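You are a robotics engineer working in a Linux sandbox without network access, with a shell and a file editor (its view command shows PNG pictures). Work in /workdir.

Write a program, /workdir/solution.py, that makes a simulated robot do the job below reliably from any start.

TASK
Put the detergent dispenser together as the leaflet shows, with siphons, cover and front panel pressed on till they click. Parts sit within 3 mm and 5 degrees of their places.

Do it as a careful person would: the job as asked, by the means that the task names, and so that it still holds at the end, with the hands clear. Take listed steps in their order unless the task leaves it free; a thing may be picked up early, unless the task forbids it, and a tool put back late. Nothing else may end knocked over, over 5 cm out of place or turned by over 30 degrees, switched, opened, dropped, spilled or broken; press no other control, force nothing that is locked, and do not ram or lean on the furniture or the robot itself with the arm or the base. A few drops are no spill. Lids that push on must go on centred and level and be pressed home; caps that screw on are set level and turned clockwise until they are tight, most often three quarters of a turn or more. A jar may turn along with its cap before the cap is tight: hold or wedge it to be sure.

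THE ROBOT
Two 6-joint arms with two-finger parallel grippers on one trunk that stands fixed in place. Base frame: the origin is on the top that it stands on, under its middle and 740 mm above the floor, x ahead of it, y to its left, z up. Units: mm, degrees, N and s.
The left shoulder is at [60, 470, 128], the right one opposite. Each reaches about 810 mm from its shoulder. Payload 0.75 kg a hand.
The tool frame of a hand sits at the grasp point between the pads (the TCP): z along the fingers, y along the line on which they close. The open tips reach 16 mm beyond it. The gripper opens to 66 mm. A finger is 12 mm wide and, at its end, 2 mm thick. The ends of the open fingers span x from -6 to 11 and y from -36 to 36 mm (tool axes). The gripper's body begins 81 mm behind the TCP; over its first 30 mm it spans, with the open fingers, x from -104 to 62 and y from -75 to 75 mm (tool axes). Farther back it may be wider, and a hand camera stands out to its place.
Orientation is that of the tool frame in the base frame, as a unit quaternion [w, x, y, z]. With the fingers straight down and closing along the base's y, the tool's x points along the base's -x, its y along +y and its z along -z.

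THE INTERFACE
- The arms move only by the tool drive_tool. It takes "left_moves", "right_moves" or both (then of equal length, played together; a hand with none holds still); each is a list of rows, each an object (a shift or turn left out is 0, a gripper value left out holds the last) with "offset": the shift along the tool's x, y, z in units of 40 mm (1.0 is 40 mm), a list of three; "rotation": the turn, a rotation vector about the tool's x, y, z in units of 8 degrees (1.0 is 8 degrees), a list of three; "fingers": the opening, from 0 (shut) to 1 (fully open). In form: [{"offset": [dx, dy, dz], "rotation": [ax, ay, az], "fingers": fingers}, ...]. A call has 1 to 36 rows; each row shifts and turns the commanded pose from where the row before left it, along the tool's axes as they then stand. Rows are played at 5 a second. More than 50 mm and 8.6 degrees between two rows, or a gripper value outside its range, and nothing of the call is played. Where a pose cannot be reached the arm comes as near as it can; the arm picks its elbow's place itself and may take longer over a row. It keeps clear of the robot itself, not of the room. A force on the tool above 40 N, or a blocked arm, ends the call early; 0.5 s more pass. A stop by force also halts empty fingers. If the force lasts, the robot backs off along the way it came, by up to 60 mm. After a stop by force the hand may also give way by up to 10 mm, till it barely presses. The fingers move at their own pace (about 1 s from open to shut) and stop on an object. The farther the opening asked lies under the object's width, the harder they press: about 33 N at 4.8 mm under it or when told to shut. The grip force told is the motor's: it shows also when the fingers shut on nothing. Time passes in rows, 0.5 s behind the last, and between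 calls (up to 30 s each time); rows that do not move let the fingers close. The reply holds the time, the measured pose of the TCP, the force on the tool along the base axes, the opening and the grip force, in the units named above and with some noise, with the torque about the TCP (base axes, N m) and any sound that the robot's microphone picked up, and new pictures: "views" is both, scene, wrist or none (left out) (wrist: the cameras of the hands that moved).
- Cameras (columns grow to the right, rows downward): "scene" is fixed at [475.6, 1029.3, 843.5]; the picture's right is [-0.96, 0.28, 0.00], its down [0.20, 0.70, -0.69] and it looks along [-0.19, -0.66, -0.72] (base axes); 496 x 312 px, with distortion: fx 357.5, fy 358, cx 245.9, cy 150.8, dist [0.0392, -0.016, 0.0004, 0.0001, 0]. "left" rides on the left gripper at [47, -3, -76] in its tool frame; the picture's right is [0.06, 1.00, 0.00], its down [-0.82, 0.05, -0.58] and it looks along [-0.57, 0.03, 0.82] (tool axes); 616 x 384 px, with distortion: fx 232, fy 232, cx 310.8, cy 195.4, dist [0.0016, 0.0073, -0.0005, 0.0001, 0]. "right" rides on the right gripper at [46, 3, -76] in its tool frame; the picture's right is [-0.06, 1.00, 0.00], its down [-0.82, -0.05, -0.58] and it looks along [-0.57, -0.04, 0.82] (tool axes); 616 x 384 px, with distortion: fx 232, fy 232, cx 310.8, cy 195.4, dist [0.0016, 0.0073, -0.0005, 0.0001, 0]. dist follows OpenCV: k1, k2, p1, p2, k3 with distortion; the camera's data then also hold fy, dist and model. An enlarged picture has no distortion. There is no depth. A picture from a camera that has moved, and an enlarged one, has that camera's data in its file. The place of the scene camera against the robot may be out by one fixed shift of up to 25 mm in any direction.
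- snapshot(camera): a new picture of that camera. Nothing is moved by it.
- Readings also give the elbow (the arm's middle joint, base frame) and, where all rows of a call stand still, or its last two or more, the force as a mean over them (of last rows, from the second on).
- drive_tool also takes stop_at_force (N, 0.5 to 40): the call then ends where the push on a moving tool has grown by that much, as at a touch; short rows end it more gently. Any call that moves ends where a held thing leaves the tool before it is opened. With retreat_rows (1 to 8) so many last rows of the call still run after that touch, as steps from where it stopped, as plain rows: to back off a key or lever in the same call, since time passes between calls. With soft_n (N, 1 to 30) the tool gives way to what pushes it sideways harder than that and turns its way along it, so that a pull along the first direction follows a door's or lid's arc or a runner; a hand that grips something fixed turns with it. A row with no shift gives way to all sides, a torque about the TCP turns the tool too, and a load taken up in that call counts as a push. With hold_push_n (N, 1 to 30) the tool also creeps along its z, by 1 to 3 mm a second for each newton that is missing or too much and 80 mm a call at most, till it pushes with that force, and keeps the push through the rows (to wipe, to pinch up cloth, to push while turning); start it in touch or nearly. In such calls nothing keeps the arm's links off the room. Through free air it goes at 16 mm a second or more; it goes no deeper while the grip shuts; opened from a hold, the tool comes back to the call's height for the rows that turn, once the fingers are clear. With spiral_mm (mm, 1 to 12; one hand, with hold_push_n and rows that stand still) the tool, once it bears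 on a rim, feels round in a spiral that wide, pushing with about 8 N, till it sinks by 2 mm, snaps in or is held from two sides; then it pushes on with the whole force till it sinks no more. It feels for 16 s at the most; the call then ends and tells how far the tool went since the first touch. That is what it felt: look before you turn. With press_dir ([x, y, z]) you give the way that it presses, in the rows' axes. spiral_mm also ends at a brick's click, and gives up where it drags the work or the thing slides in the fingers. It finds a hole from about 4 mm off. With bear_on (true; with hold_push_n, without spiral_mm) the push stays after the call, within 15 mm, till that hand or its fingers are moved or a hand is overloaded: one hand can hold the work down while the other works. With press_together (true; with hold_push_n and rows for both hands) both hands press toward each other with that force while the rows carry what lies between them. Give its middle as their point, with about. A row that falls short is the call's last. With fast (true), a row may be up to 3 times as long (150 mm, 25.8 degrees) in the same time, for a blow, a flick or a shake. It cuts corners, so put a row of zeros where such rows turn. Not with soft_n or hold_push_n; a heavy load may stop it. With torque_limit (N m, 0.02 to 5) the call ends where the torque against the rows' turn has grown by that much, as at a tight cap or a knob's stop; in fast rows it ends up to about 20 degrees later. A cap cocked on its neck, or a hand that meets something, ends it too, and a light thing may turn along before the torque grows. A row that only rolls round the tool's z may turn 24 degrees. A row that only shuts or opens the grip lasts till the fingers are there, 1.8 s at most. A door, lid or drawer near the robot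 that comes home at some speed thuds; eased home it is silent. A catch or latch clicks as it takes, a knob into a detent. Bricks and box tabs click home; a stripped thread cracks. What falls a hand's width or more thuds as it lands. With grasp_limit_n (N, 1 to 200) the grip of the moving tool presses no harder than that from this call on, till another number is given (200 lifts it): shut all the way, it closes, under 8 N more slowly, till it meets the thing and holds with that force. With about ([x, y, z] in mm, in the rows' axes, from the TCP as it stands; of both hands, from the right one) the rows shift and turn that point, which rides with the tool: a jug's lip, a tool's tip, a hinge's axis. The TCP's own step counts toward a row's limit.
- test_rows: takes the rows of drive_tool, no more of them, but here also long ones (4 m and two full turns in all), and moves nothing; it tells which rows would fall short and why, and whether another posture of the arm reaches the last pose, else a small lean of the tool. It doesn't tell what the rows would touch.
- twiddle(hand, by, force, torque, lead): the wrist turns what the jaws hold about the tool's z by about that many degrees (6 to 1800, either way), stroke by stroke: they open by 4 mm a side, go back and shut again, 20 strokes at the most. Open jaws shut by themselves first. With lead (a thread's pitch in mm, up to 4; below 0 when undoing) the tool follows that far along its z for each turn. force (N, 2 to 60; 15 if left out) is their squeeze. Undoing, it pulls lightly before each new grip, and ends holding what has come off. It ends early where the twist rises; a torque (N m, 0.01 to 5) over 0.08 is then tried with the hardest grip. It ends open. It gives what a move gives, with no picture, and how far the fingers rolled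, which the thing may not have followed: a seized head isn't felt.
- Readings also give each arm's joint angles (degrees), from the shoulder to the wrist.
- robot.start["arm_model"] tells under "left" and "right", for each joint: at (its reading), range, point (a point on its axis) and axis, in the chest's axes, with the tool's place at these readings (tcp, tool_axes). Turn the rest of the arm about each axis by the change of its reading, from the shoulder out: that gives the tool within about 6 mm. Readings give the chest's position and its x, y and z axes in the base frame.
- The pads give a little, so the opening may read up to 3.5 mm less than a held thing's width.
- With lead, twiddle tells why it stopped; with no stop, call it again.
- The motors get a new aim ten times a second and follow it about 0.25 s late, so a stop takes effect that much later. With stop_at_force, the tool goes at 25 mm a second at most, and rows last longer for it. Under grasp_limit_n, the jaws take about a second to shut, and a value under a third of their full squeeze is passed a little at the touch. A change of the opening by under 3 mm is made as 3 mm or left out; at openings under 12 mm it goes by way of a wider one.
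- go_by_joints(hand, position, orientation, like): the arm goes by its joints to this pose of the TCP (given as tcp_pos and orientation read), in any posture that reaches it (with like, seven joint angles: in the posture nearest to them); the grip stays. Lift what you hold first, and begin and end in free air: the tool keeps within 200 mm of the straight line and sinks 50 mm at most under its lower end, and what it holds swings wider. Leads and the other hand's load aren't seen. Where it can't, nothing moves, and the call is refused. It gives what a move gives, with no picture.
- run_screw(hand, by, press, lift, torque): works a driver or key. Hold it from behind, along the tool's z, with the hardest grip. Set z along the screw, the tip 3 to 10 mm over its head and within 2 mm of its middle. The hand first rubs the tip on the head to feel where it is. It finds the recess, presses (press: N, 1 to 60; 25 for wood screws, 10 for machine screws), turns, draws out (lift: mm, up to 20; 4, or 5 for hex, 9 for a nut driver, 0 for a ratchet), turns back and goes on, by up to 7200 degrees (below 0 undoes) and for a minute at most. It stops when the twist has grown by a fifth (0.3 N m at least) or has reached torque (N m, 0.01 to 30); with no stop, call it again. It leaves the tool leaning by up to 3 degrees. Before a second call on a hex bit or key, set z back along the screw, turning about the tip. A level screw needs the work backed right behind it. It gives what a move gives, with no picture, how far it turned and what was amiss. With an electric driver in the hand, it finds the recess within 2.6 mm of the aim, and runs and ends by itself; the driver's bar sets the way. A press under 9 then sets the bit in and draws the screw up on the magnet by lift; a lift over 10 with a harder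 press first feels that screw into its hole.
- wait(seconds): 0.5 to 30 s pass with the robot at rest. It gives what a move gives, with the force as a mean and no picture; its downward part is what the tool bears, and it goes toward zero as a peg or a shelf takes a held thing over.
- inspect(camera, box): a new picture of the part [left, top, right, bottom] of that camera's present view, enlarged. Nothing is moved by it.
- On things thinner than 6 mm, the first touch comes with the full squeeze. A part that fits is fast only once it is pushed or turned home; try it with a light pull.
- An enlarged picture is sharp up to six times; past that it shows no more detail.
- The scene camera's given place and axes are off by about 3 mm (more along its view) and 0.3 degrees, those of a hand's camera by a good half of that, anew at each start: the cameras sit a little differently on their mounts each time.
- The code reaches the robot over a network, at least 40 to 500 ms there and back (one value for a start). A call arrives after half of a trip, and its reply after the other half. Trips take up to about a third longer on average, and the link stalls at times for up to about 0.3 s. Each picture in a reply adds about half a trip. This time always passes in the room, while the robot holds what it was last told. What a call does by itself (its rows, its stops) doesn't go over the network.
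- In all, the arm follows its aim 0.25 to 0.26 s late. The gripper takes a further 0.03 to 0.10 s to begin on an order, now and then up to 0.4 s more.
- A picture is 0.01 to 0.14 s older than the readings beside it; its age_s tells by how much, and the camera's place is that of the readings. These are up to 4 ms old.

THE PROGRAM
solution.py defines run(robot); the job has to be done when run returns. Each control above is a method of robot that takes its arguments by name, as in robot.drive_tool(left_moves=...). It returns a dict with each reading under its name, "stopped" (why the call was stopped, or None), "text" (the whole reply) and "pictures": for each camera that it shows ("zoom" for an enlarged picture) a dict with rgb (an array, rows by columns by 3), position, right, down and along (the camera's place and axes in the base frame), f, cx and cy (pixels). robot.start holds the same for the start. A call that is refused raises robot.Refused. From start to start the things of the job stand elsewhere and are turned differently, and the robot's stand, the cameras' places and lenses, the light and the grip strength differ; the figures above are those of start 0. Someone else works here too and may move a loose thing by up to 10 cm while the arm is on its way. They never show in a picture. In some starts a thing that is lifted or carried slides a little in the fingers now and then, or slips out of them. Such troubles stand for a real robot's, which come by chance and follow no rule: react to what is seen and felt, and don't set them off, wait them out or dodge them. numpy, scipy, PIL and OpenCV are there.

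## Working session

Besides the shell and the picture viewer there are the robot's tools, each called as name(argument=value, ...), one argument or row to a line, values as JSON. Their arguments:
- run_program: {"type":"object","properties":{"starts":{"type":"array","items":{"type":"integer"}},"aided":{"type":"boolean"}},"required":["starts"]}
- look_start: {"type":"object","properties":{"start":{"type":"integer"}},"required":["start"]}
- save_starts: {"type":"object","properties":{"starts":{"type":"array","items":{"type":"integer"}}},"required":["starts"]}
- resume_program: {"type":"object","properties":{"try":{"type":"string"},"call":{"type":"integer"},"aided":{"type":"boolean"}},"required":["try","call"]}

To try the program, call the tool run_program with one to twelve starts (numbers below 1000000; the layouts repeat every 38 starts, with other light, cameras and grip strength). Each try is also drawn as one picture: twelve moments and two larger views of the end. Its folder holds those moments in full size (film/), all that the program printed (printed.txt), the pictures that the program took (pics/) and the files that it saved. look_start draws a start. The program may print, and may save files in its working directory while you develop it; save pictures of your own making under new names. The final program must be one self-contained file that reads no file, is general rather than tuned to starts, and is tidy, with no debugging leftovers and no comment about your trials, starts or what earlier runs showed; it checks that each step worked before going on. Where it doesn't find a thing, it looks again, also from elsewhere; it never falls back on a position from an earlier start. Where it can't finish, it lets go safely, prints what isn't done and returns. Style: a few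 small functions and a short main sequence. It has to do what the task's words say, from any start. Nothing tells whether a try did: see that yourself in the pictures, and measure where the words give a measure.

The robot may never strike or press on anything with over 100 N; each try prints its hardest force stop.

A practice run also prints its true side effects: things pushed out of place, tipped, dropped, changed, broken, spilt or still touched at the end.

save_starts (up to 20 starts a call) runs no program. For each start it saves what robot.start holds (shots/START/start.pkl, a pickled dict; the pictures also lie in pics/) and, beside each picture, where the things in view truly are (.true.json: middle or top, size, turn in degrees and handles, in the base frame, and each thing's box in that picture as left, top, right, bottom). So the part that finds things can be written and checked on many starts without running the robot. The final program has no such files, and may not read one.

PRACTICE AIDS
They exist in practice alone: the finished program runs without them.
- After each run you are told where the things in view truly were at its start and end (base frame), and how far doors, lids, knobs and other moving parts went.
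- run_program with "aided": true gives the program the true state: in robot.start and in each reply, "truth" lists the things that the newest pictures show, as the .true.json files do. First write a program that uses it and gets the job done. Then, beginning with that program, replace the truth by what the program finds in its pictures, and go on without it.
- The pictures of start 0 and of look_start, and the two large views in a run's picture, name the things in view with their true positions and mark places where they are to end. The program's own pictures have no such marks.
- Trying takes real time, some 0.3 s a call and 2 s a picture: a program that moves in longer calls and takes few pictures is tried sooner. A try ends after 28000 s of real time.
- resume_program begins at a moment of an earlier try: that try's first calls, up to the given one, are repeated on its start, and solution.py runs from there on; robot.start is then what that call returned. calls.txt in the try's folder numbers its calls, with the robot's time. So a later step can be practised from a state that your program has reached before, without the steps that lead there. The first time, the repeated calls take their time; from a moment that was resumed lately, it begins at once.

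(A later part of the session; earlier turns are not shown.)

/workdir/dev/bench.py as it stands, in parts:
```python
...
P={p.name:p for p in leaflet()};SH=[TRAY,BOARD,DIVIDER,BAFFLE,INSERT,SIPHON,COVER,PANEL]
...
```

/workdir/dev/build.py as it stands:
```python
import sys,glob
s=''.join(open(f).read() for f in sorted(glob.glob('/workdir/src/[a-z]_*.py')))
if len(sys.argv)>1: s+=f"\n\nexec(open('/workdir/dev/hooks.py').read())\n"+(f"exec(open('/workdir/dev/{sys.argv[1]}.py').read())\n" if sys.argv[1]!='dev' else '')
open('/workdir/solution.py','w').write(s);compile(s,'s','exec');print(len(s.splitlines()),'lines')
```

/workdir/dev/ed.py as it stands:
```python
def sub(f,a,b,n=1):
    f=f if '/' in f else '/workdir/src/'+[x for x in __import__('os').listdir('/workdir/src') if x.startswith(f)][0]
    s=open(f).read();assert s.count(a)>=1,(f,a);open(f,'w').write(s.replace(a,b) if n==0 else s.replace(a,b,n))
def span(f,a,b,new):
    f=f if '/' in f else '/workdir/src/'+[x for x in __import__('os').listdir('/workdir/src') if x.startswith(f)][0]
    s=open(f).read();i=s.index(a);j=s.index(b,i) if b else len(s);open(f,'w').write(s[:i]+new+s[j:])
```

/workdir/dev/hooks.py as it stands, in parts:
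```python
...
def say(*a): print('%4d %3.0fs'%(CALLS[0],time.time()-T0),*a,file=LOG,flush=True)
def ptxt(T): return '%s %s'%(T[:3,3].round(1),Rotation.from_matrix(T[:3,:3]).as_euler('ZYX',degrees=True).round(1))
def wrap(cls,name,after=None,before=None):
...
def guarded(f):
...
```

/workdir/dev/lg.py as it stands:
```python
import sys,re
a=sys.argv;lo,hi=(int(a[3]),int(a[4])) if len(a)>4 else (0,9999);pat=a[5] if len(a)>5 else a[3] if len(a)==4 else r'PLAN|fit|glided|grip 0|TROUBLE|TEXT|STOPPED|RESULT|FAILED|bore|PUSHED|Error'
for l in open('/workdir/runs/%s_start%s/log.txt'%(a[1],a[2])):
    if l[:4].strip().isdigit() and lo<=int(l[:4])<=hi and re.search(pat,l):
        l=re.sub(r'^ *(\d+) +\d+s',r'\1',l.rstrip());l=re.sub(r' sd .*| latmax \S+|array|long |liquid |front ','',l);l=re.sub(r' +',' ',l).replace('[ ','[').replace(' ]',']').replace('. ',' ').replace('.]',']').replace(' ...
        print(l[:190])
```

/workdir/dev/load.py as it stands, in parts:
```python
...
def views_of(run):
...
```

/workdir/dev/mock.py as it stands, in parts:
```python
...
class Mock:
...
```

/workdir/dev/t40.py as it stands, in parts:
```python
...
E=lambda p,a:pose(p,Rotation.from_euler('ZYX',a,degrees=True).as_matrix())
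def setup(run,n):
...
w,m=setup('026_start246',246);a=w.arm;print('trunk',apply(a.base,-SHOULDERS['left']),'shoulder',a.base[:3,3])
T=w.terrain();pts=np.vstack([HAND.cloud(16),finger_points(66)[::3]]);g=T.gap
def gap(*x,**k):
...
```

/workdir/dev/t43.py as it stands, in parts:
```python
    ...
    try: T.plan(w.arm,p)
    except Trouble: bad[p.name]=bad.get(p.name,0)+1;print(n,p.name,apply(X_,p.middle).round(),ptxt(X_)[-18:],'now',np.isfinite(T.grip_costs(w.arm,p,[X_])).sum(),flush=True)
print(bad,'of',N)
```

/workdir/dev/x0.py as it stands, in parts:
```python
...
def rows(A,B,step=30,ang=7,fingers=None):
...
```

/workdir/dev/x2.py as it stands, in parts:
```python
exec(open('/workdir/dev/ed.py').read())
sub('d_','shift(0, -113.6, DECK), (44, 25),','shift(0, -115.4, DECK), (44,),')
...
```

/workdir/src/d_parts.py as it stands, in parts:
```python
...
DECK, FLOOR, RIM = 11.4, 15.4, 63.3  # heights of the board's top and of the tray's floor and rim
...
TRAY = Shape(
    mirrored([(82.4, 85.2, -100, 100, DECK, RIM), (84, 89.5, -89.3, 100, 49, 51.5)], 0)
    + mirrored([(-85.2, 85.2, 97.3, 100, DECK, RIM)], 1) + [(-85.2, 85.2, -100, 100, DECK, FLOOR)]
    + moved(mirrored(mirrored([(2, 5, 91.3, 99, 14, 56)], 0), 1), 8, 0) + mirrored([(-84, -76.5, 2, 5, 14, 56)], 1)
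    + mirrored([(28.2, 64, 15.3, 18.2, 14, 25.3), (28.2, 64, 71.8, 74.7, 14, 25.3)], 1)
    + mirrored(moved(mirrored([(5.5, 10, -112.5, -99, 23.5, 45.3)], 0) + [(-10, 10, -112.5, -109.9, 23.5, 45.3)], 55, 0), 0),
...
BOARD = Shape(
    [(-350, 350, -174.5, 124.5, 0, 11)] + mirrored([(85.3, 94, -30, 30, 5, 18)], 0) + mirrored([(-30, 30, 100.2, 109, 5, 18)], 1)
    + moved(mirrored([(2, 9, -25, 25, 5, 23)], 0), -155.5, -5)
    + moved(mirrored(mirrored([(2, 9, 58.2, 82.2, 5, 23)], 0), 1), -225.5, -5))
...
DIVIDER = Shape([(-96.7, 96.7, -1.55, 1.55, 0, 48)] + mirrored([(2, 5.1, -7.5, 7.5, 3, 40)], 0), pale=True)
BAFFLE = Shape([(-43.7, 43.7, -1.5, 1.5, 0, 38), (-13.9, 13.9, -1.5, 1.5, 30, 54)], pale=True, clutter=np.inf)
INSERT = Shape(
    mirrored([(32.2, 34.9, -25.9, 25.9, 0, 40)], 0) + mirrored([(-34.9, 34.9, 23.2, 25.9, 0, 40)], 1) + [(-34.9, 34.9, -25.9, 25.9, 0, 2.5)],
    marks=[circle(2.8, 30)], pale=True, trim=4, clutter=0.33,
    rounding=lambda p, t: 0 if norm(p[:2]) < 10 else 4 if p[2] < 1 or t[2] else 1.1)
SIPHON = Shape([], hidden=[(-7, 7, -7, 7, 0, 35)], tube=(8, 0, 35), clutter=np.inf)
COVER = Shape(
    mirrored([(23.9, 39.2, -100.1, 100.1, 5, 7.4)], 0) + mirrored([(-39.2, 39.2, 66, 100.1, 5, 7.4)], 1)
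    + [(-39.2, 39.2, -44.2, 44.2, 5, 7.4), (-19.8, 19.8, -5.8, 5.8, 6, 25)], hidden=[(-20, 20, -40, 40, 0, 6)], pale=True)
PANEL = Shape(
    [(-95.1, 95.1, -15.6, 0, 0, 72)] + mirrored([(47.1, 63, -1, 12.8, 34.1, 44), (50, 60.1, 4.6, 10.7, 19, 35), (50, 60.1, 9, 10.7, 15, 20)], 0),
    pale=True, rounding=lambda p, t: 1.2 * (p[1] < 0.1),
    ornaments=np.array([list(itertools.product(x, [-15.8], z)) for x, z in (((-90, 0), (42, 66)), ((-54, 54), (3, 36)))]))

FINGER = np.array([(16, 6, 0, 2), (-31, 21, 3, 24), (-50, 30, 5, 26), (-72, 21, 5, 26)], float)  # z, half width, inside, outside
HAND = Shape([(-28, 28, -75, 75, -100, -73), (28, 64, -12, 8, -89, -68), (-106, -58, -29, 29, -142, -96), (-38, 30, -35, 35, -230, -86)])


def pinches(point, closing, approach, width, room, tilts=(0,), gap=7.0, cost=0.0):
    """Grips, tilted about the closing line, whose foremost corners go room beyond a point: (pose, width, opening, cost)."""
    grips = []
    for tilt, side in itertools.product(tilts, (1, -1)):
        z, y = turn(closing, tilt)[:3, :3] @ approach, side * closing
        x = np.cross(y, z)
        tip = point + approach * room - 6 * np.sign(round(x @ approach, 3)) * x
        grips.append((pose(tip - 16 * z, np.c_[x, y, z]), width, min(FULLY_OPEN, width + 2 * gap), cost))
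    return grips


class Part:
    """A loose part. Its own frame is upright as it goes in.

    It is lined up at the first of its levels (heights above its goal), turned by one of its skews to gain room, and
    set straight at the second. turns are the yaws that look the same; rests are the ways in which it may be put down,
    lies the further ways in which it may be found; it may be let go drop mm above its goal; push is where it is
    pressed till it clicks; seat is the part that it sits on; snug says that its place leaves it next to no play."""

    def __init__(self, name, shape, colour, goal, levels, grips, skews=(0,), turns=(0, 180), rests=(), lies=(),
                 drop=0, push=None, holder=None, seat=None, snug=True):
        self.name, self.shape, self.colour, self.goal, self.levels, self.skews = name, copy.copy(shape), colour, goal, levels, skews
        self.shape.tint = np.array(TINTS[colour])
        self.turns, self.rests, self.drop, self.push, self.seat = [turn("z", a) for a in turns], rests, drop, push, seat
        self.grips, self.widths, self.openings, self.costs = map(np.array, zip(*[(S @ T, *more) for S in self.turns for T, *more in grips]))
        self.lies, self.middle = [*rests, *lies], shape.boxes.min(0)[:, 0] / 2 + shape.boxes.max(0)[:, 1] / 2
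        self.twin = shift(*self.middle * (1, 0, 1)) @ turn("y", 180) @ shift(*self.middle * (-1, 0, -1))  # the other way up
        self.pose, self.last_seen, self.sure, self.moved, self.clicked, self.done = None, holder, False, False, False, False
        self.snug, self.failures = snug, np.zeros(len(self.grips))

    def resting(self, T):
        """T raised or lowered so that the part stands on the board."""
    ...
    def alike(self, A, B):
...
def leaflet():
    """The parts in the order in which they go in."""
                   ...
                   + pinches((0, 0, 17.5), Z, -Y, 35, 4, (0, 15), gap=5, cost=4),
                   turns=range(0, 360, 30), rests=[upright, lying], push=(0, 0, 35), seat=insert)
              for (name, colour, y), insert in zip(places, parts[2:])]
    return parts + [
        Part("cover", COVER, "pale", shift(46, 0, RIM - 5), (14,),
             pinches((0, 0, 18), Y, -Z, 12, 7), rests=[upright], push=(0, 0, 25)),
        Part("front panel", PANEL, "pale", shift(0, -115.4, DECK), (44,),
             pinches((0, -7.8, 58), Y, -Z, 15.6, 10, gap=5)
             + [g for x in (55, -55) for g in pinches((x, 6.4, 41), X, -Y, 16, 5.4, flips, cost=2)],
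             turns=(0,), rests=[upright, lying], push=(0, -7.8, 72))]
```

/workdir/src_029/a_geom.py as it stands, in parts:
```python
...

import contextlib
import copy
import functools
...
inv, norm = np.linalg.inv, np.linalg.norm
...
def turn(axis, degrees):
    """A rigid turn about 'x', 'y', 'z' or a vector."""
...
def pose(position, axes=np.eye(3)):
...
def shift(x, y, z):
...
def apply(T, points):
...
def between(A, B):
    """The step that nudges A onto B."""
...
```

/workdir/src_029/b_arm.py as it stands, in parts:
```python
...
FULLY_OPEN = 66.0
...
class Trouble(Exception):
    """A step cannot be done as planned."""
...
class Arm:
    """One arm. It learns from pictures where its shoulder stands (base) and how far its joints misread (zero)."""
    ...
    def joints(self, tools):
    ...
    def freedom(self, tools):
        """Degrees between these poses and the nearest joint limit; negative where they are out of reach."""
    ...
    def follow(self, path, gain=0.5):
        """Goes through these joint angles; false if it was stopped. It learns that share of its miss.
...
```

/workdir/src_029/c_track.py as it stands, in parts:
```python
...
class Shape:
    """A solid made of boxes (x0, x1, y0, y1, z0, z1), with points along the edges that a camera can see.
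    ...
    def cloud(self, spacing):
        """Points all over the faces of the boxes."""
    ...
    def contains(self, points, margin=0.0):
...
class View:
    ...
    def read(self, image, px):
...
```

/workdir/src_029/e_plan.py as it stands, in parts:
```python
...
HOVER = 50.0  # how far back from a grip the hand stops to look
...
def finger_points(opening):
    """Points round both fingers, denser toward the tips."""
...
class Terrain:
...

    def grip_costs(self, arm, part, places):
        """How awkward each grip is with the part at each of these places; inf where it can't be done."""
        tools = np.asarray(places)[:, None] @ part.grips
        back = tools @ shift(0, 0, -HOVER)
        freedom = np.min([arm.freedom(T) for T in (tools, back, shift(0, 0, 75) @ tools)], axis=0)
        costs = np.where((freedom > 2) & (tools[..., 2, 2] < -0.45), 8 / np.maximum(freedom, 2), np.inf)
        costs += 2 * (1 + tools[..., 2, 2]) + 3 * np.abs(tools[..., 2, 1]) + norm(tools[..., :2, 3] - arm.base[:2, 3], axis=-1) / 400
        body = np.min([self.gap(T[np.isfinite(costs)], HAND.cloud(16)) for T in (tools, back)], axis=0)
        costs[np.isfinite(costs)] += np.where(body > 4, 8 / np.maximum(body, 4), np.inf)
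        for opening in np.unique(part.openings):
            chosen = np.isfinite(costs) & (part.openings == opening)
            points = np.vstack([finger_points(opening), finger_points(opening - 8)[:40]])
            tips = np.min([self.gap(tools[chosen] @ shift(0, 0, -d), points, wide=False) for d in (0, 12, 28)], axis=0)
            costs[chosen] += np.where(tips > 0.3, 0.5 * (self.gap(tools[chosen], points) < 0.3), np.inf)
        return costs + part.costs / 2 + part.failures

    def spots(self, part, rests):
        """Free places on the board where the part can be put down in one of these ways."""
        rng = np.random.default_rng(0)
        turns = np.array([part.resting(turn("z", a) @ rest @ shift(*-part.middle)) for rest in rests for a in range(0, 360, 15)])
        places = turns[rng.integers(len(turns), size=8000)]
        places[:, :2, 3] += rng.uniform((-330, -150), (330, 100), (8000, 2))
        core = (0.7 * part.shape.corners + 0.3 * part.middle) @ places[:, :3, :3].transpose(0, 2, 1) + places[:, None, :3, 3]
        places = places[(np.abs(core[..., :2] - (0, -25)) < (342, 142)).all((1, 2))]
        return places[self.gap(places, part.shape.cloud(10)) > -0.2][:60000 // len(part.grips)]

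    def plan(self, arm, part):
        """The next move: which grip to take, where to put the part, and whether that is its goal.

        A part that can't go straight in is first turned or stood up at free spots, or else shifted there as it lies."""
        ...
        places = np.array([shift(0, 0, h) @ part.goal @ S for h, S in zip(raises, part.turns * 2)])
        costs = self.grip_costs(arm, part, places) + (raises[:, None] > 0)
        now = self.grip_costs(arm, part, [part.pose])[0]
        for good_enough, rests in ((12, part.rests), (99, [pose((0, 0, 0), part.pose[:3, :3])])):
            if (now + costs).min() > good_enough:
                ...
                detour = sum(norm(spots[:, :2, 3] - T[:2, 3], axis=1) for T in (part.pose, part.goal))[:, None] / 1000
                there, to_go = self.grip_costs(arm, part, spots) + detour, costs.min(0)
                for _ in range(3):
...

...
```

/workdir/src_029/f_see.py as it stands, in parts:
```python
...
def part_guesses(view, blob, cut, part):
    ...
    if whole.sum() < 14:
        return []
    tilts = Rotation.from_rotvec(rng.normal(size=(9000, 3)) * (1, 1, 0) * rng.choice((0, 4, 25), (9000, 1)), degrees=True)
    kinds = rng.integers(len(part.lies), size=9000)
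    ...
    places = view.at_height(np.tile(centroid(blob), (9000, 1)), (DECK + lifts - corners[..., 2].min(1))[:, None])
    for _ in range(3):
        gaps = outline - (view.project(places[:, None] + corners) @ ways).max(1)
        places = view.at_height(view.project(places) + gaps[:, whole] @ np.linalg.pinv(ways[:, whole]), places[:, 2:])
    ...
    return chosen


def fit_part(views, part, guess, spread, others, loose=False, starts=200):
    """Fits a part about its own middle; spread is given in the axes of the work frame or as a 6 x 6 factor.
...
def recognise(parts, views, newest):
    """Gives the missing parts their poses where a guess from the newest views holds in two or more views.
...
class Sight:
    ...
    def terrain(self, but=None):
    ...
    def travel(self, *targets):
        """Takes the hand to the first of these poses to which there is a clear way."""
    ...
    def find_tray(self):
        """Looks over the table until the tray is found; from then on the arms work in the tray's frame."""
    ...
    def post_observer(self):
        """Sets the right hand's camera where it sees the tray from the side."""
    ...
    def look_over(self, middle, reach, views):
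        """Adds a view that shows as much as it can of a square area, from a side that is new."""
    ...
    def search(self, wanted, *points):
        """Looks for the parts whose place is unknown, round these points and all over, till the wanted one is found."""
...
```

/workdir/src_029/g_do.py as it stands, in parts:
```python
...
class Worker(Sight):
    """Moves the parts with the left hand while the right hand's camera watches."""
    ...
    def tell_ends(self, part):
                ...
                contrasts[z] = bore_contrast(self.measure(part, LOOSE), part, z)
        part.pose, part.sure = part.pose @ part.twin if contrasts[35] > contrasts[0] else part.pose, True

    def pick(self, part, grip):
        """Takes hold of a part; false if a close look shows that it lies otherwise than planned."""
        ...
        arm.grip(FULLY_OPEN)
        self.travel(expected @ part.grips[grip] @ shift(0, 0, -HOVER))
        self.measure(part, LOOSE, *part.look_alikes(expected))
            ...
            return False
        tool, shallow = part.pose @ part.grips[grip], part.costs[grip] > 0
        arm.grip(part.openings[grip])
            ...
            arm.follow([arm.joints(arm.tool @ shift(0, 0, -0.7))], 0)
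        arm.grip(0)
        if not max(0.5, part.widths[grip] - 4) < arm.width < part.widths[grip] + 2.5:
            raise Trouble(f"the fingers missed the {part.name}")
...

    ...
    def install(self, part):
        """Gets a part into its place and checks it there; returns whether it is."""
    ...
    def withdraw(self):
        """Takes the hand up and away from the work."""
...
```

View /workdir/dev/m.png

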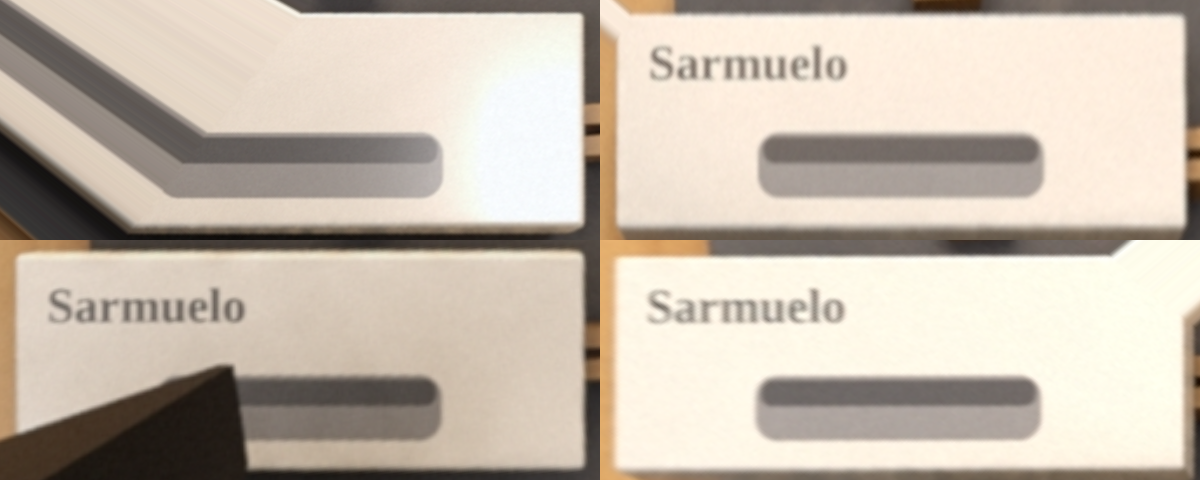

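```bash
cd /workdir && python3 - <<'E'
exec(open('dev/ed.py').read())
sub('d_','''    pale=True, rounding=lambda p, t: 1.2 * (p[1] < 0.1),
''','''    marks=[[(-42, -15.7, z), (42, -15.7, z)] for z in (10.1, 31.5)], pale=True, rounding=lambda p, t: 1.2 * (p[1] < 0.1 and abs(p[1] + 15.7) > 0.05),
''')
span('d_','def pinches(','class Part:','''def pinches(point, closing, approach, width, room, tilts=(0,), gap=7.0, cost=0.0):
    """Grips, tilted about the closing line, whose foremost corners go room beyond a point."""
    grips = []
    for tilt, side in itertools.product(tilts, (1, -1)):
        z, y = turn(closing, tilt)[:3, :3] @ approach, side * closing
        x = np.cross(y, z)
        tip = point + approach * room - 6 * np.sign(round(x @ approach, 3)) * x
        tool = pose(tip - 16 * z, np.c_[x, y, z])
        grips.append(Grip(tool, tool, width, min(FULLY_OPEN, width + 2 * gap), cost))
    return grips


def scoops(x, z, inward):
    """Grips on a long edge of the panel where it lies on its hooks: the fingers come in aslant, one of them under the edge."""
    edge, grips = np.array([x, 0, z]), []
    for slant, under in ((40, 8.5), (36, 5.5)):
        tip = edge + Y * under + inward * (under - 2) / np.tan(np.radians(slant))
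        aslant = turn(np.cross(inward, Y), slant)
        grips += [grip._replace(entry=shift(*tip) @ aslant @ pose(-19 * Y - 16 * inward, grip.tool[:3, :3]), cost=16 - under)
                  for grip in pinches(edge - 7.8 * Y, Y, inward, 15.6, under + 8, gap=11.2)]
    return grips


''')
sub('d_','''HAND = Shape(''','''Grip = collections.namedtuple("Grip", "tool entry width opening cost")  # entry is where the open fingers are taken
HAND = Shape(''')
sub('a_','import contextlib\n','import collections\nimport contextlib\n')
sub('d_','''        self.grips, self.widths, self.openings, self.costs = map(np.array, zip(*[(S @ T, *more) for S in self.turns for T, *more in grips]))
''','''        grips = [(S @ tool, S @ entry, *more) for S in self.turns for tool, entry, *more in grips]
        self.grips, self.entries, self.widths, self.openings, self.costs = map(np.array, zip(*grips))
''')
sub('d_','''for g in pinches((x, 6.4, 41), X, -Y, 16, 5.4, flips, cost=2)],
             turns=(0,), rests=[upright, lying], push=(0, -7.8, 72))]''','''for g in pinches((x, 6.4, 41), X, -Y, 16, 5.4, flips, cost=2)]
             + [g for x in (0, 25, -25) for g in scoops(x, 72, -Z) + scoops(x, 0, Z)],
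             turns=(0,), rests=[upright, lying, turn("x", 180)], lies=[turn("x", -90), turn("x", -115)], push=(0, -7.8, 72))]''')
sub('e_','''    def grip_costs(self, arm, part, places):
        """How awkward each grip is with the part at each of these places; inf where it can't be done."""
        tools = np.asarray(places)[:, None] @ part.grips
''','''    def grip_costs(self, arm, part, tools):
        """How awkward each grip is in rows of tool poses, a row for each place of the part; inf where it can't be done."""
''')
sub('e_','''        costs = self.grip_costs(arm, part, places) + (raises[:, None] > 0)
        now = self.grip_costs(arm, part, [part.pose])[0]
''','''        costs = self.grip_costs(arm, part, places[:, None] @ part.grips) + (raises[:, None] > 0)
        now = self.grip_costs(arm, part, part.pose @ part.entries[None])[0]
        now[(part.entries - part.grips)[:, :3, 2] @ part.pose[2, :3] > 0] = np.inf  # a scoop only serves to come in more steeply
''')
sub('e_','self.grip_costs(arm, part, spots) + detour','self.grip_costs(arm, part, spots[:, None] @ part.grips) + detour')
sub('g_','self.travel(expected @ part.grips[grip] @ shift(0, 0, -HOVER))','self.travel(expected @ part.entries[grip] @ shift(0, 0, -HOVER))')
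sub('g_','tool, shallow = part.pose @ part.grips[grip], part.costs[grip] > 0','tool, shallow = part.pose @ part.entries[grip], part.costs[grip] > 0')
sub('g_','''        arm.grip(0)
        if not max(0.5''','''        if np.any(part.entries[grip] != part.grips[grip]):  # the lower finger tips the part up till it is in line
            arm.follow([arm.joints(arm.tool @ shift(0, 29 * np.sign(tool[2, 1]), 3))])
            part.pose = arm.tool @ inv(part.grips[grip])
        arm.grip(0)
        if not max(0.5''')
sub('g_','''        part.pose, part.sure = part.pose @ part.twin if contrasts[35] > contrasts[0] else part.pose, True
''','''        part.pose, part.sure = part.pose @ part.twin if contrasts[35] > contrasts[0] else part.pose, True
        part.pose = min((part.pose @ turn("z", a) for a in range(-90, 90)), key=lambda T: abs(T[2, 0]))
''')
E
sed -i 's/T.grip_costs(w.arm,p,\[X_\])/T.grip_costs(w.arm,p,X_@p.entries[None])/' dev/t42.py dev/t43.py
cat > dev/t47.py <<'E'
exec(open('/workdir/dev/t40.py').read().split("w,m=setup(")[0])
RB[0]=Mock(0);w=Worker(RB[0]);w.find_tray();P=w.parts;p=P[7]
for q in P[:7]: q.pose=q.goal
p.pose=E((-126.2,-96.8,24.2),(86.5,0,-90));T=w.terrain(p);c=T.grip_costs(w.arm,p,p.pose@p.entries[None])[0]
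for g in range(38,len(c)):
    t=p.pose@p.entries[g];pts=apply(p.entries[g],finger_points(38));d=min(m for m in np.arange(0,6,.25) if m>5.6 or p.shape.contains(pts,m).any())
    print(g,ptxt(t),'cost %.1f'%c[g],'clear',d,'low %.1f'%(apply(t,finger_points(38))[:,2].min()-DECK),'body %.0f'%T.gap(t[None],HAND.cloud(16))[0],'free %.0f'%w.arm.freedom(t))
r=T.plan(w.arm,p);print(r[0],ptxt(r[1]),r[2])
E
python3 dev/t47.py | awk 'NR<=8 || NR>24'
```

```text
38 [-190.  -93.   41.] [ -94.    0. -130.] cost inf clear 2.75 low 2.8 body 19 free 23
39 [-190.  -93.   41.] [ 86.   0. 130.] cost inf clear 2.75 low 2.8 body 19 free 23
40 [-195.  -93.   43.] [ -94.    0. -126.] cost inf clear 2.0 low 5.7 body 15 free 19
41 [-195.  -93.   43.] [ 86.   0. 126.] cost inf clear 2.0 low 5.7 body 15 free 19
42 [-134.  -96.   41.] [  86.    0. -130.] cost inf clear 2.75 low 2.8 body -33 free 38
43 [-134.  -96.   41.] [-94.   0. 130.] cost inf clear 2.75 low 2.8 body -33 free 39
44 [-129.  -97.   43.] [  86.    0. -126.] cost inf clear 2.0 low 5.7 body -38 free 39
45 [-129.  -97.   43.] [-94.   0. 126.] cost inf clear 2.0 low 5.7 body -38 free 39
54 [   0. -115.   11.] [0. 0. 0.] True
```

```bash
cd /workdir && python3 - <<'E'
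exec(open('dev/ed.py').read())
sub('d_','''map(np.array, zip(*grips))
''','''map(np.array, zip(*grips))
        self.scoops = np.any(self.entries != self.grips, axis=(1, 2))
''')
sub('e_','''+ (raises[:, None] > 0)
''','''+ (raises[:, None] > 0) + np.where(part.scoops, np.inf, 0)
''')
sub('g_','if np.any(part.entries[grip] != part.grips[grip]):','if part.scoops[grip]:')
E
python3 dev/t47.py | tail -1
cat > dev/t48.py <<'E'
# face-up panel at random places: plans?
exec(open('/workdir/dev/t40.py').read().split("w,m=setup(")[0])
rng=np.random.default_rng(int(sys.argv[1]));t0=time.time();N=0;out=[]
RB[0]=Mock(0);w=Worker(RB[0]);w.find_tray();P=w.parts;p=P[7]
for q in P[:7]: q.pose=q.goal
T=w.terrain(p)
while time.time()-t0<float(sys.argv[2]):
    X_=p.resting(shift(*rng.uniform((-340,-170),(0,60)),0)@turn('z',rng.uniform(0,360))@turn('x',rng.choice([-90,-90,-84,-115]))@shift(*-p.middle))
    if T.gap(X_[None],p.shape.cloud(4),wide=False)[0]<-.3: continue
    p.pose=X_;N+=1
    try: g=T.plan(w.arm,p)[0];out.append('hook' if g<38 else 'top' if (g-38)%8<4 else 'bottom')
    except Trouble: out.append('none');print(apply(X_,p.middle).round(),ptxt(X_)[-18:],'now',np.isfinite(T.grip_costs(w.arm,p,X_@p.entries[None])).sum(),flush=True)
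print(collections.Counter(out))
E
python3 dev/t48.py 1 100 | tail -14 &
python3 dev/bench.py panel 028_start340 028_start346 029_start383 029_start391 029_start394 -- | tail -3; wait
```

```text
54 [ -53. -141.   11.] [180.   0.   0.] False
5s
[-247. -168.   26.] -128.    0.  -90.] now 0
[-197. -146.   26.] -132.    0.  -90.] now 0
[-211.   -3.   26.] -125.    0.  -90.] now 0
[-185.  -35.   26.] ] [-58.   0. -84.] now 0
[-182. -149.   26.] -133.    0.  -84.] now 0
[-322. -121.   26.] ] [ 50.   0. -90.] now 0
[-306.  -60.   26.] -130.    0.  -90.] now 0
[-305.  -79.   26.] ] [ 49.   0. -90.] now 0
[-217.   33.   26.] ] [ 75.   0. -90.] now 0
[-311.  -98.   26.] ] [ 92.   0. -84.] now 0
[-215. -112.   26.] ] [ 40.  -0. -90.] now 0
[-267.  -10.   26.] ] [ 47.   0. -84.] now 0
[-322.  -27.   26.] -134.    0.  -84.] now 0
Counter({'top': 42, 'bottom': 39, 'none': 14})
```

```bash
cd /workdir && python3 - <<'E'
exec(open('dev/ed.py').read())
span('d_','def scoops(','class Part:','''def scoops(z, inward):
    """Grips on a long edge of the panel where it lies on its hooks: the fingers come in aslant, one of them under the edge."""
    grips = []
    for (slant, under), x in itertools.product(((41, 8.5), (37, 5.5)), (0, 25, -25)):
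        edge = np.array([x, 0, z])
        tip = edge + Y * under + inward * (under - 2) / np.tan(np.radians(slant))
        aslant = shift(*tip) @ turn(np.cross(inward, Y), slant) @ shift(*-edge - 11.2 * Y - 15 * inward)
        grips += [grip._replace(entry=aslant @ grip.tool)
                  for grip in pinches(edge - 7.8 * Y, Y, inward, 15.6, 15, (0, np.sign(x) * 20 * inward[2]), gap=11.2, cost=16 - under)]
    return grips


''')
sub('d_','''             + [g for x in (0, 25, -25) for g in scoops(x, 72, -Z) + scoops(x, 0, Z)],
''','''             + scoops(72, -Z) + scoops(0, Z),
''')
sub('d_','''    for (slant, under), x in itertools.product(((41, 8.5), (37, 5.5)), (0, 25, -25)):
''','''    for (slant, under), (x, tilt) in itertools.product(((41, 8.5), (37, 5.5)), ((0, 0), (25, 0), (-25, 0), (0, 22), (0, -22))):
''')
sub('d_','(0, np.sign(x) * 20 * inward[2])','[tilt]')
sub('e_','[:60000 // len(part.grips)]','[:120000 // len(part.grips)]')
E
sed -i "s/'top' if (g-38)%8<4 else/'top' if g<58 else/" dev/t48.py
cat > dev/t49.py <<'E'
# replays recorded panel fits with the present code against the recorded results
exec(open('/workdir/dev/load.py').read())
P={p.name:p for p in leaflet()};SH=[TRAY,BOARD,DIVIDER,BAFFLE,INSERT,SIPHON,COVER,PANEL];D=[]
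for run in sorted(glob.glob('runs/02[89]_*')):
    run=run[5:];V=views_of(run);seen=set()
    for c,name,vi,guess,spread,others,k,T,m,tr in pickle.load(open('runs/%s/fits.pkl'%run,'rb')):
        if name!='front panel' or c in seen: continue
        seen.add(c);f=fit_part([V[i] for i in vi],P[name],guess,spread,[(SH[j],U) for j,U in others],**k);d=between(T,f.pose);D.append((norm(d),f.match-m))
        if norm(d)>.8 or f.match-m<-.06: print(run,c,len(vi),'%.2f %.2f'%(m,f.match),d.round(1),T[:3,3].round())
print(len(D),np.mean(D,0))
E
python3 dev/t48.py 1 150 | tail -10 &
python3 dev/t49.py | tail -20; wait; python3 dev/t47.py | awk 'NR<=20 && NR%2'
```

```text
029_start385 465 2 0.65 0.67 [-0.2 -3.1 -0.2 -2.3  0.1  0. ] [  -0. -115.   11.]
103 [0.04 0.  ]
[-211.   -3.   26.] -125.    0.  -90.] now 0
[-185.  -35.   26.] ] [-58.   0. -84.] now 0
[-217.   33.   26.] ] [ 75.   0. -90.] now 0
[-267.  -10.   26.] ] [ 47.   0. -84.] now 0
[-289.    4.   28.] -151.    0. -115.] now 0
[-222.  -37.   26.] -125.    0.  -90.] now 0
Counter({'top': 63, 'bottom': 37, 'none': 6})
38 [-190.  -93.   41.] [ -94.    0. -131.] cost inf clear 3.0 low 2.8 body 21 free 24
40 [-189.  -68.   41.] [ -94.    0. -131.] cost inf clear 3.0 low 2.8 body 21 free 23
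42 [-192. -118.   41.] [ -94.    0. -131.] cost 8.5 clear 3.0 low 2.8 body 21 free 25
44 [-191.  -92.   41.] [-110.  -14. -129.] cost inf clear 1.5 low 2.8 body 11 free 9
46 [-191.  -93.   41.] [ -77.   14. -129.] cost 9.2 clear 1.5 low 2.8 body 11 free 36
48 [-195.  -93.   44.] [ -94.    0. -127.] cost inf clear 2.25 low 5.7 body 17 free 19
50 [-193.  -68.   44.] [ -94.    0. -127.] cost inf clear 2.25 low 5.7 body 17 free 18
52 [-196. -118.   44.] [ -94.    0. -127.] cost 10.5 clear 2.25 low 5.7 body 17 free 20
54 [-196.  -92.   44.] [-111.  -13. -125.] cost inf clear 1.75 low 5.7 body 8 free 5
56 [-196.  -93.   44.] [ -76.   13. -125.] cost 11.3 clear 1.75 low 5.7 body 8 free 33
```

```bash
cd /workdir && python3 - <<'E'
exec(open('dev/ed.py').read())
sub('d_','''    marks=[[(-42, -15.7, z), (42, -15.7, z)] for z in (10.1, 31.5)], pale=True, rounding=lambda p, t: 1.2 * (p[1] < 0.1 and abs(p[1] + 15.7) > 0.05),
''','''    marks=[[(-42, -15.55, z), (42, -15.55, z)] for z in (10.1, 31.5)],  # the handle, a hair under the face: hidden from flat views
    pale=True, rounding=lambda p, t: 1.2 * (p[1] < 0.1),
''')
E
cat > dev/t46.py <<'E'
# replays the searches of recorded runs: t46.py run...
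import os
os.environ['OMP_NUM_THREADS']=os.environ['OPENBLAS_NUM_THREADS']='1'
exec(open('/workdir/dev/load.py').read());import re
cv2.setNumThreads(1)
from multiprocessing import Pool
def one(run):
    L=open('runs/%s/log.txt'%run).read().split('\n');V=[v for v in views_of(run) if v.survey];out=[];last=0
    ends=sorted({int(l.split()[0]) for l in L if ' FOUND ' in l})
    for end in ends[:3]:
        P=leaflet();old={}
        for l in L:
            if ' FOUND ' in l and int(l.split()[0])==end:
                n=re.search(r'FOUND ([a-z ]+) ',l)[1];v=[np.array(x.split(),float) for x in re.findall(r'\[([^\]\[]*)\]',l)];old[n]=E(v[0],v[1]) if len(v)>2 else None
        for p in P:
            if p.name not in old: p.pose,p.done=p.goal,True
            elif last: p.last_seen=None
        vs=[v for v in V if last<v.call<=end];last=end;t=time.time()
        for k in range(2,len(vs)+2,2):
            if any(p.pose is None for p in P): recognise(P,vs[:k],vs[k-2:k]);used=k
        for p in P:
            if p.name in old:
                o=old[p.name]
                if p.pose is None or o is None: out.append('%s %d %s old %s new %s (%d of %d views)'%(run,end,p.name,o is not None and ptxt(o),p.pose is not None and ptxt(p.pose),used,len(vs)))
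                elif not p.alike(o,p.pose) and not p.shape.tube: out.append('%s %d %s DIFFERS %s -> %s'%(run,end,p.name,ptxt(o),ptxt(p.pose)))
    return '\n'.join(out) or run[-3:]+' same'
if __name__=='__main__':
    for r in Pool(2).imap(one,sys.argv[1:]): print(r,flush=True)
E
python3 dev/t49.py | tail -3; timeout 520 python3 dev/t46.py $(ls runs | grep -E '^02[89]_')
```

```text
103 [0. 0.]
340 same
341 same
343 same
344 same
346 same
350 same
352 same
355 same
029_start380 17 front panel DIFFERS [-388.4   16.3   24.8] [31.5 -4.3 88. ] -> [-351.   -45.3   27.2] [-148.5    4.4   91.8]
029_start380 572 front panel old False new [-126.2  -96.6   23.3] [ 86.7   0.2 -89.6] (2 of 28 views)
383 same
385 same
387 same
389 same
391 same
392 same
394 same
```

```bash
cd /workdir && python3 - <<'E'
exec(open('dev/ed.py').read())
s=open('src/f_see.py').read()
i=s.index('    tilts = Rotation.from_rotvec(rng.normal');j=s.index('    for _ in range(3):\n        gaps = outline')
blk=s[i:j].replace('9000','count')
s=s[:i]+'    count = 3000 * max(3, len(part.lies))\n'+blk+s[j:]
open('src/f_see.py','w').write(s)
E
cat > dev/e5.py <<'E'
# resume helper: the parts that are not in TODO count as installed
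TODO=json_todo=eval(open('/workdir/dev/todo.txt').read())
def run(robot):
    w=Worker(robot);a=w.arm;a.base=shift(0,-25,0)@inv(shift(343,237,0)@turn('z',-135))@a.base;P=w.parts
    first=TODO[0]
    for p in P[:first]: p.pose,p.done=p.goal,True
    a.grip(66);a.follow([a.joints(shift(0,0,max(0,200-a.tool[2,3]))@a.tool)])
    w.look_over((0,-15),140,[]);w.post_observer();w.search(P[first],*TODO[2:])
    for p in P[first:TODO[1]]:
        if p.seat: p.goal=shift(*apply(p.seat.pose,(0,0,20))[:2],p.goal[2,3])
        if not w.install(p): break
    w.withdraw();print([p.name for p in P if not p.done])
run=guarded(run)
E
echo "(7,8,(-160,-90))" > dev/todo.txt; python3 dev/build.py e5; python3 dev/mock.py 0 1 2 8 13 20| grep -v "put together"
```

```text
1297 lines
    ld21* lb0* bi1* si0* bs48* ss9 ss96* cc0* fp26 fp0* 272 calls 10s
    ld16* lb0* bi0* si0* bs13 bs97* ss6 ss13 ss48* cc0* fp7 fp13 fp0* 350 calls 16s
    ld3 ld17* lb0* bi1* si0* bs96* ss24* cc0* fp27 fp0* 273 calls 8s
    ld3 ld17* lb0* bi1* si0* bs73* ss3 ss8 ss49* cc0* fp26 fp0* 321 calls 12s
    ld17* lb0* bi1* si0* bs96* ss24* cc1* fp1* 228 calls 5s
    ld16* lb0* bi0* si0* bs96* ss24* cc0* fp26 fp0* 249 calls 8s
```

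resume_program(
  try="029_start380",
  call=470,
)

```text
start 380: the program ran to its end; ended at 929 s after 0 calls; force stops 0; side effects: none; picture: runs/030_start380/film.png
truly, at the start (base frame, mm): long divider middle [516.0, 382.0, 35.0], turned -45.0 degrees; liquid baffle middle [467.0, 332.0, 38.0], turned -45.0 degrees; softener insert middle [272.0, 46.0, 31.0], turned -153.0 degrees; bleach insert middle [219.0, 106.0, 31.0], turned -135.0 degrees; softener siphon middle [153.0, 197.0, 19.0], turned -58.0 degrees; bleach siphon middle [131.0, 152.0, 29.0], turned -135.0 degrees; insert cover middle [148.0, 14.0, 24.0], turned -135.0 degrees; front panel middle [611.0, 490.0, 24.0], turned -103.0 degrees; detergent dispenser middle [356.0, 224.0, 37.0], turned -135.0 degrees; grey work board middle [343.0, 237.0, 12.0], turned -135.0 degrees; dispenser leaflet middle [524.0, 41.0, 133.0], turned -135.0 degrees
truly, at the end (base frame, mm): long divider middle [356.0, 212.0, 39.0], turned -45.0 degrees; liquid baffle middle [388.0, 244.0, 42.0], turned -134.0 degrees; softener insert middle [298.0, 216.0, 35.0], turned 45.0 degrees; bleach insert middle [361.0, 153.0, 35.0], turned 45.0 degrees; bleach siphon middle [361.0, 153.0, 37.0], turned -113.0 degrees; insert cover middle [329.0, 185.0, 71.0], turned 45.0 degrees; front panel middle [408.0, 400.0, 25.0], turned -48.0 degrees; detergent dispenser middle [356.0, 222.0, 37.0], turned -135.0 degrees; grey work board middle [343.0, 237.0, 12.0], turned -135.0 degrees; dispenser leaflet middle [524.0, 41.0, 133.0], turned -135.0 degrees
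Traceback (most recent call last):
  File "<string>", line 106, in g
  File "<string>", line 4, in run
  File "solution.py", line 936, in __init__
    self.arm, self.observer, self.parts = Arm(robot, "left"), Arm(robot, "right"), leaflet()
                                          ~~~^^^^^^^^^^^^^^^
  File "solution.py", line 111, in __init__
    self.robot, self.hand, self.lens = robot, hand, robot.start["pictures"][hand]
                                                    ~~~~~~~~~~~~~~~~~~~~~~~^^^^^^
KeyError: 'left'
```

```bash
cd /workdir && python3 - <<'E'
exec(open('dev/ed.py').read())
sub('dev/e5.py','def run(robot):\n','''def run(robot):
    a=robot.snapshot(camera='left');b=robot.snapshot(camera='right');st=dict(robot.start);st['pictures']={**a['pictures'],**b['pictures']};robot.start=st
''')
E
python3 dev/build.py e5
```

```text
1297 lines
```

resume_program(
  try="029_start380",
  call=470,
)

```text
start 380: the program ran to its end; ended at 1143 s after 96 calls; force stops 0; side effects: none; picture: runs/031_start380/film.png
truly, at the start (base frame, mm): long divider middle [516.0, 382.0, 35.0], turned -45.0 degrees; liquid baffle middle [467.0, 332.0, 38.0], turned -45.0 degrees; softener insert middle [272.0, 46.0, 31.0], turned -153.0 degrees; bleach insert middle [219.0, 106.0, 31.0], turned -135.0 degrees; softener siphon middle [153.0, 197.0, 19.0], turned -58.0 degrees; bleach siphon middle [131.0, 152.0, 29.0], turned -135.0 degrees; insert cover middle [148.0, 14.0, 24.0], turned -135.0 degrees; front panel middle [611.0, 490.0, 24.0], turned -103.0 degrees; detergent dispenser middle [356.0, 224.0, 37.0], turned -135.0 degrees; grey work board middle [343.0, 237.0, 12.0], turned -135.0 degrees; dispenser leaflet middle [524.0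, 41.0, 133.0], turned -135.0 degrees
truly, at the end (base frame, mm): long divider middle [356.0, 213.0, 39.0], turned -45.0 degrees; liquid baffle middle [388.0, 245.0, 42.0], turned -135.0 degrees; softener insert middle [298.0, 216.0, 35.0], turned 45.0 degrees; bleach insert middle [361.0, 153.0, 35.0], turned 45.0 degrees; softener siphon middle [298.0, 216.0, 37.0], turned 144.0 degrees; bleach siphon middle [361.0, 153.0, 37.0], turned -113.0 degrees; insert cover middle [329.0, 186.0, 71.0], turned 45.0 degrees; front panel middle [279.0, 300.0, 48.0], turned -135.0 degrees; detergent dispenser middle [357.0, 223.0, 37.0], turned -135.0 degrees; grey work board middle [343.0, 237.0, 12.0], turned -135.0 degrees; dispenser leaflet middle [524.0, 41.0, 133.0], turned -135.0 degrees
[]
```

```bash
cd /workdir && python3 dev/lg.py 031 380 0 999 '.' | grep -vE 'locate|settled' | cut -c1-170 | head -32; ls runs/031_start380 | grep fit_ | head -8 | tr '\n' ' '; python3 dev/mg.py 2 0.7 $(ls runs/031_start380/v*fit_0.jpg | head -2)
```

```text
16 recognise hints [] []
16 FOUND panel [-125.5 -97 24.1] [86.5 -0.3 -89.6] mid [-161.4 -94.8 25.7] truth None
16 PLAN panel grip 42 [-199.8 -117.5 32.3] [-93.5 0.3 -90.4] to [-53 -141.1 11.4] [180 0 0] False q [12 60 71 -42 130 58] [-31 -10 130 -1 59 -79]
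21 fit panel m0.80 n389 [-125.2 -96.4 24.3] [86.6 0 -90.7] step [0.3 0.6 0.2 -0.4 -1.1 0] err 
21 fit panel m0.75 n429 [-196.9 -91.9 23.3] [-93.4 0 -89.2] step [0.4 0.8 -1.4 -0.4 -1.2 0] err 
33 glided left 0.7 off [1 0.5 2.2 0.3 -0.2 0.1] w37.8 11.7:6 8.2:6 4.3:6 2.4:6 1.3:8 0.6:11 0.7:1
35 grip 0 -> 15.4
40 fit panel m0.66 n201 [-50.6 -138.1 52.4] [179.8 0.6 -0.5] step [2.1 -0.7 9.5 0.8 -0.9 0.2] err 
46 glided left 8.8 off [-0.5 0.9 8.8 0.1 0.2 -0.2] w15.2 17.6:3 13.0:3 9.7:4 8.7:14 8.8:-0
51 fit panel m0.68 n317 [-52.4 -140.2 13.3] [179.7 1.5 -0.4] step [1.5 -0.2 1 0.3 -1.8 -0.1] err 
51 PLAN panel grip 0 [-54 -132.9 77.3] [-0.3 -1.5 -179.6] to [0 -115.4 11.4] [0 0 0] True q [-24 -9 131 -3 57 -71] [-37 -10 131 -1 57 95]
54 fit panel m0.69 n295 [-51.9 -140 14.6] [179.8 2.9 -0.5] step [0.5 0.2 1.3 0.1 -1.4 0.1] err 
54 fit panel m0.61 n418 [-49.7 -120.9 16.7] [-0.2 -2.3 3.2] step [2.6 3.7 3.3 2.8 -0.8 0.2] err 
60 glided left 0.0 off [-0.3 0.3 0 0.1 0 0] w26.0 14.8:4 7.1:4 0.0:4
61 grip 0 -> 15.4
65 fit panel m0.55 n584 [0 -118.9 57.4] [-0.1 -3.1 -0.5] step [2.8 0.7 -3.6 -1 -2.8 -0.3] err 
68 fit panel m0.50 n603 [0.5 -113.6 55.3] [-0.1 -0.1 1.1] step [0.4 1.9 -0.5 0 -0.1 -0.1] err 
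84 glided left 4.9 off [0 1.2 4.9 0.2 0.1 -0.2] w15.4 16.0:3 11.8:4 7.8:4 5.1:6 4.8:12 4.6:15 4.9:2
89 TEXT heard: snap
90 glided left 7.6 off [0.3 1.5 7.6 0.4 0.1 -0] w15.4 8.8:8 8.7:11 8.6:14 8.5:17 7.4:19 7.6:2
95 fit panel m0.61 n663 [0 -114.3 11.2] [-0.1 0.2 -0.3] step [-0.2 -0.9 0 -0.7 0.1 -0.1] err 
95 fit panel m0.62 n660 [0 -114.3 11.2] [-0.1 0.2 -0.3] step [0 1.1 -0.2 -0.3 0.2 -0.1] err 
95 RESULT panel True [0 0 0 0 0 0] True None
96 end 212 MB
v0021_fit_0.jpg v0040_fit_0.jpg v0051_fit_0.jpg v0054_fit_0.jpg v0065_fit_0.jpg v0065_fit_1.jpg v0068_fit_0.jpg v0068_fit_1.jpg 
```

View /workdir/dev/m.png

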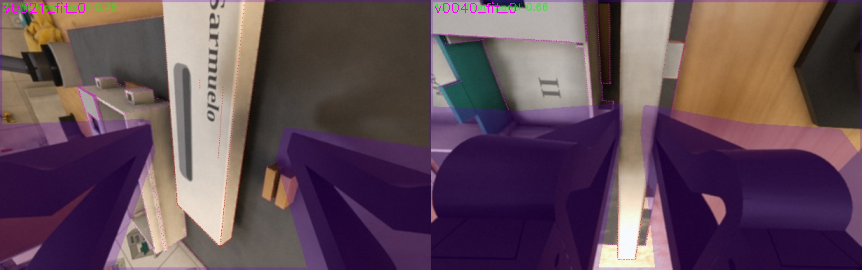

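```bash
cd /workdir && python3 - <<'E'
exec(open('dev/ed.py').read())
sub('d_','for z in (10.1, 31.5)]','for z in (10.1, 21.7, 31.5)]')
sub('d_','11.2 * Y - 15 * inward','11.2 * Y - 22 * inward')
sub('d_','15.6, 15, [tilt]','15.6, 22, [tilt]')
E
grep -h "left the tool" runs/0*/log.txt | cut -c1-70; grep -l "left the tool" runs/0*/log.txt | tr '\n' ' '
cat > dev/e6.py <<'E'
# practice harness: lets parts fall in mid-carry
DROPS=eval(open('/workdir/dev/todo.txt').read());WK=[None];RNG=np.random.default_rng(int(time.time()*1000)%2**31)
wrap(Worker,'pick',lambda r,s,*a:WK.__setitem__(0,s if r else None))
_send=Arm.send
def send(s,rows):
    w=WK[0]
    if w and s.holding and len(rows)>10:
        WK[0]=None;n=w.carried.name.split()[-1];key=w.carried.name
        left=DROPS.setdefault(key,DROPS.get(n,0))
        if left and RNG.random()<.75:
            DROPS[key]-=1;k=int(RNG.integers(3,min(len(rows)-4,30)));rows=[dict(r) for r in rows[:k+3]];rows[k]['fingers']=min(1,(s.width+30)/66)
            s.holding=False;_send(s,rows);s.aim=s.q;say('DROPPED',key,'row',k,ptxt(s.tool@w.hold));raise Trouble('test drop')
    return _send(s,rows)
Arm.send=send
E
echo "dict(divider=1,cover=2,panel=3)" > dev/todo.txt; python3 dev/build.py e6
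```

```text
 356 702s STOPPED stopped in row 36 (left hand): the held thing left t
 471 930s STOPPED stopped in row 10 (left hand): the held thing left t
 100 257s STOPPED stopped in row 3 (left hand): the held thing left th
 460 1258s STOPPED stopped in row 7 (left hand): the held thing left t
 489 2014s STOPPED stopped in row 11 (left hand): the held thing left 
 484 1956s STOPPED stopped in row 7 (left hand): the held thing left t
  74 250s STOPPED stopped in row 21 (left hand): the held thing left t
  52 181s STOPPED stopped in row 19 (left hand): the held thing left t
 534 1116s STOPPED stopped in row 6 (left hand): the held thing left t
 468 1176s STOPPED stopped in row 26 (left hand): the held thing left 
runs/016_start66/log.txt runs/020_start31/log.txt runs/020_start34/log.txt runs/022_start48/log.txt runs/024_start200/log.txt runs/024_start214/log.txt runs/026_start246/log.txt runs/027_start314/log.txt runs/027_start329/log.txt runs/029_start380/log.txt 1297 lines
```

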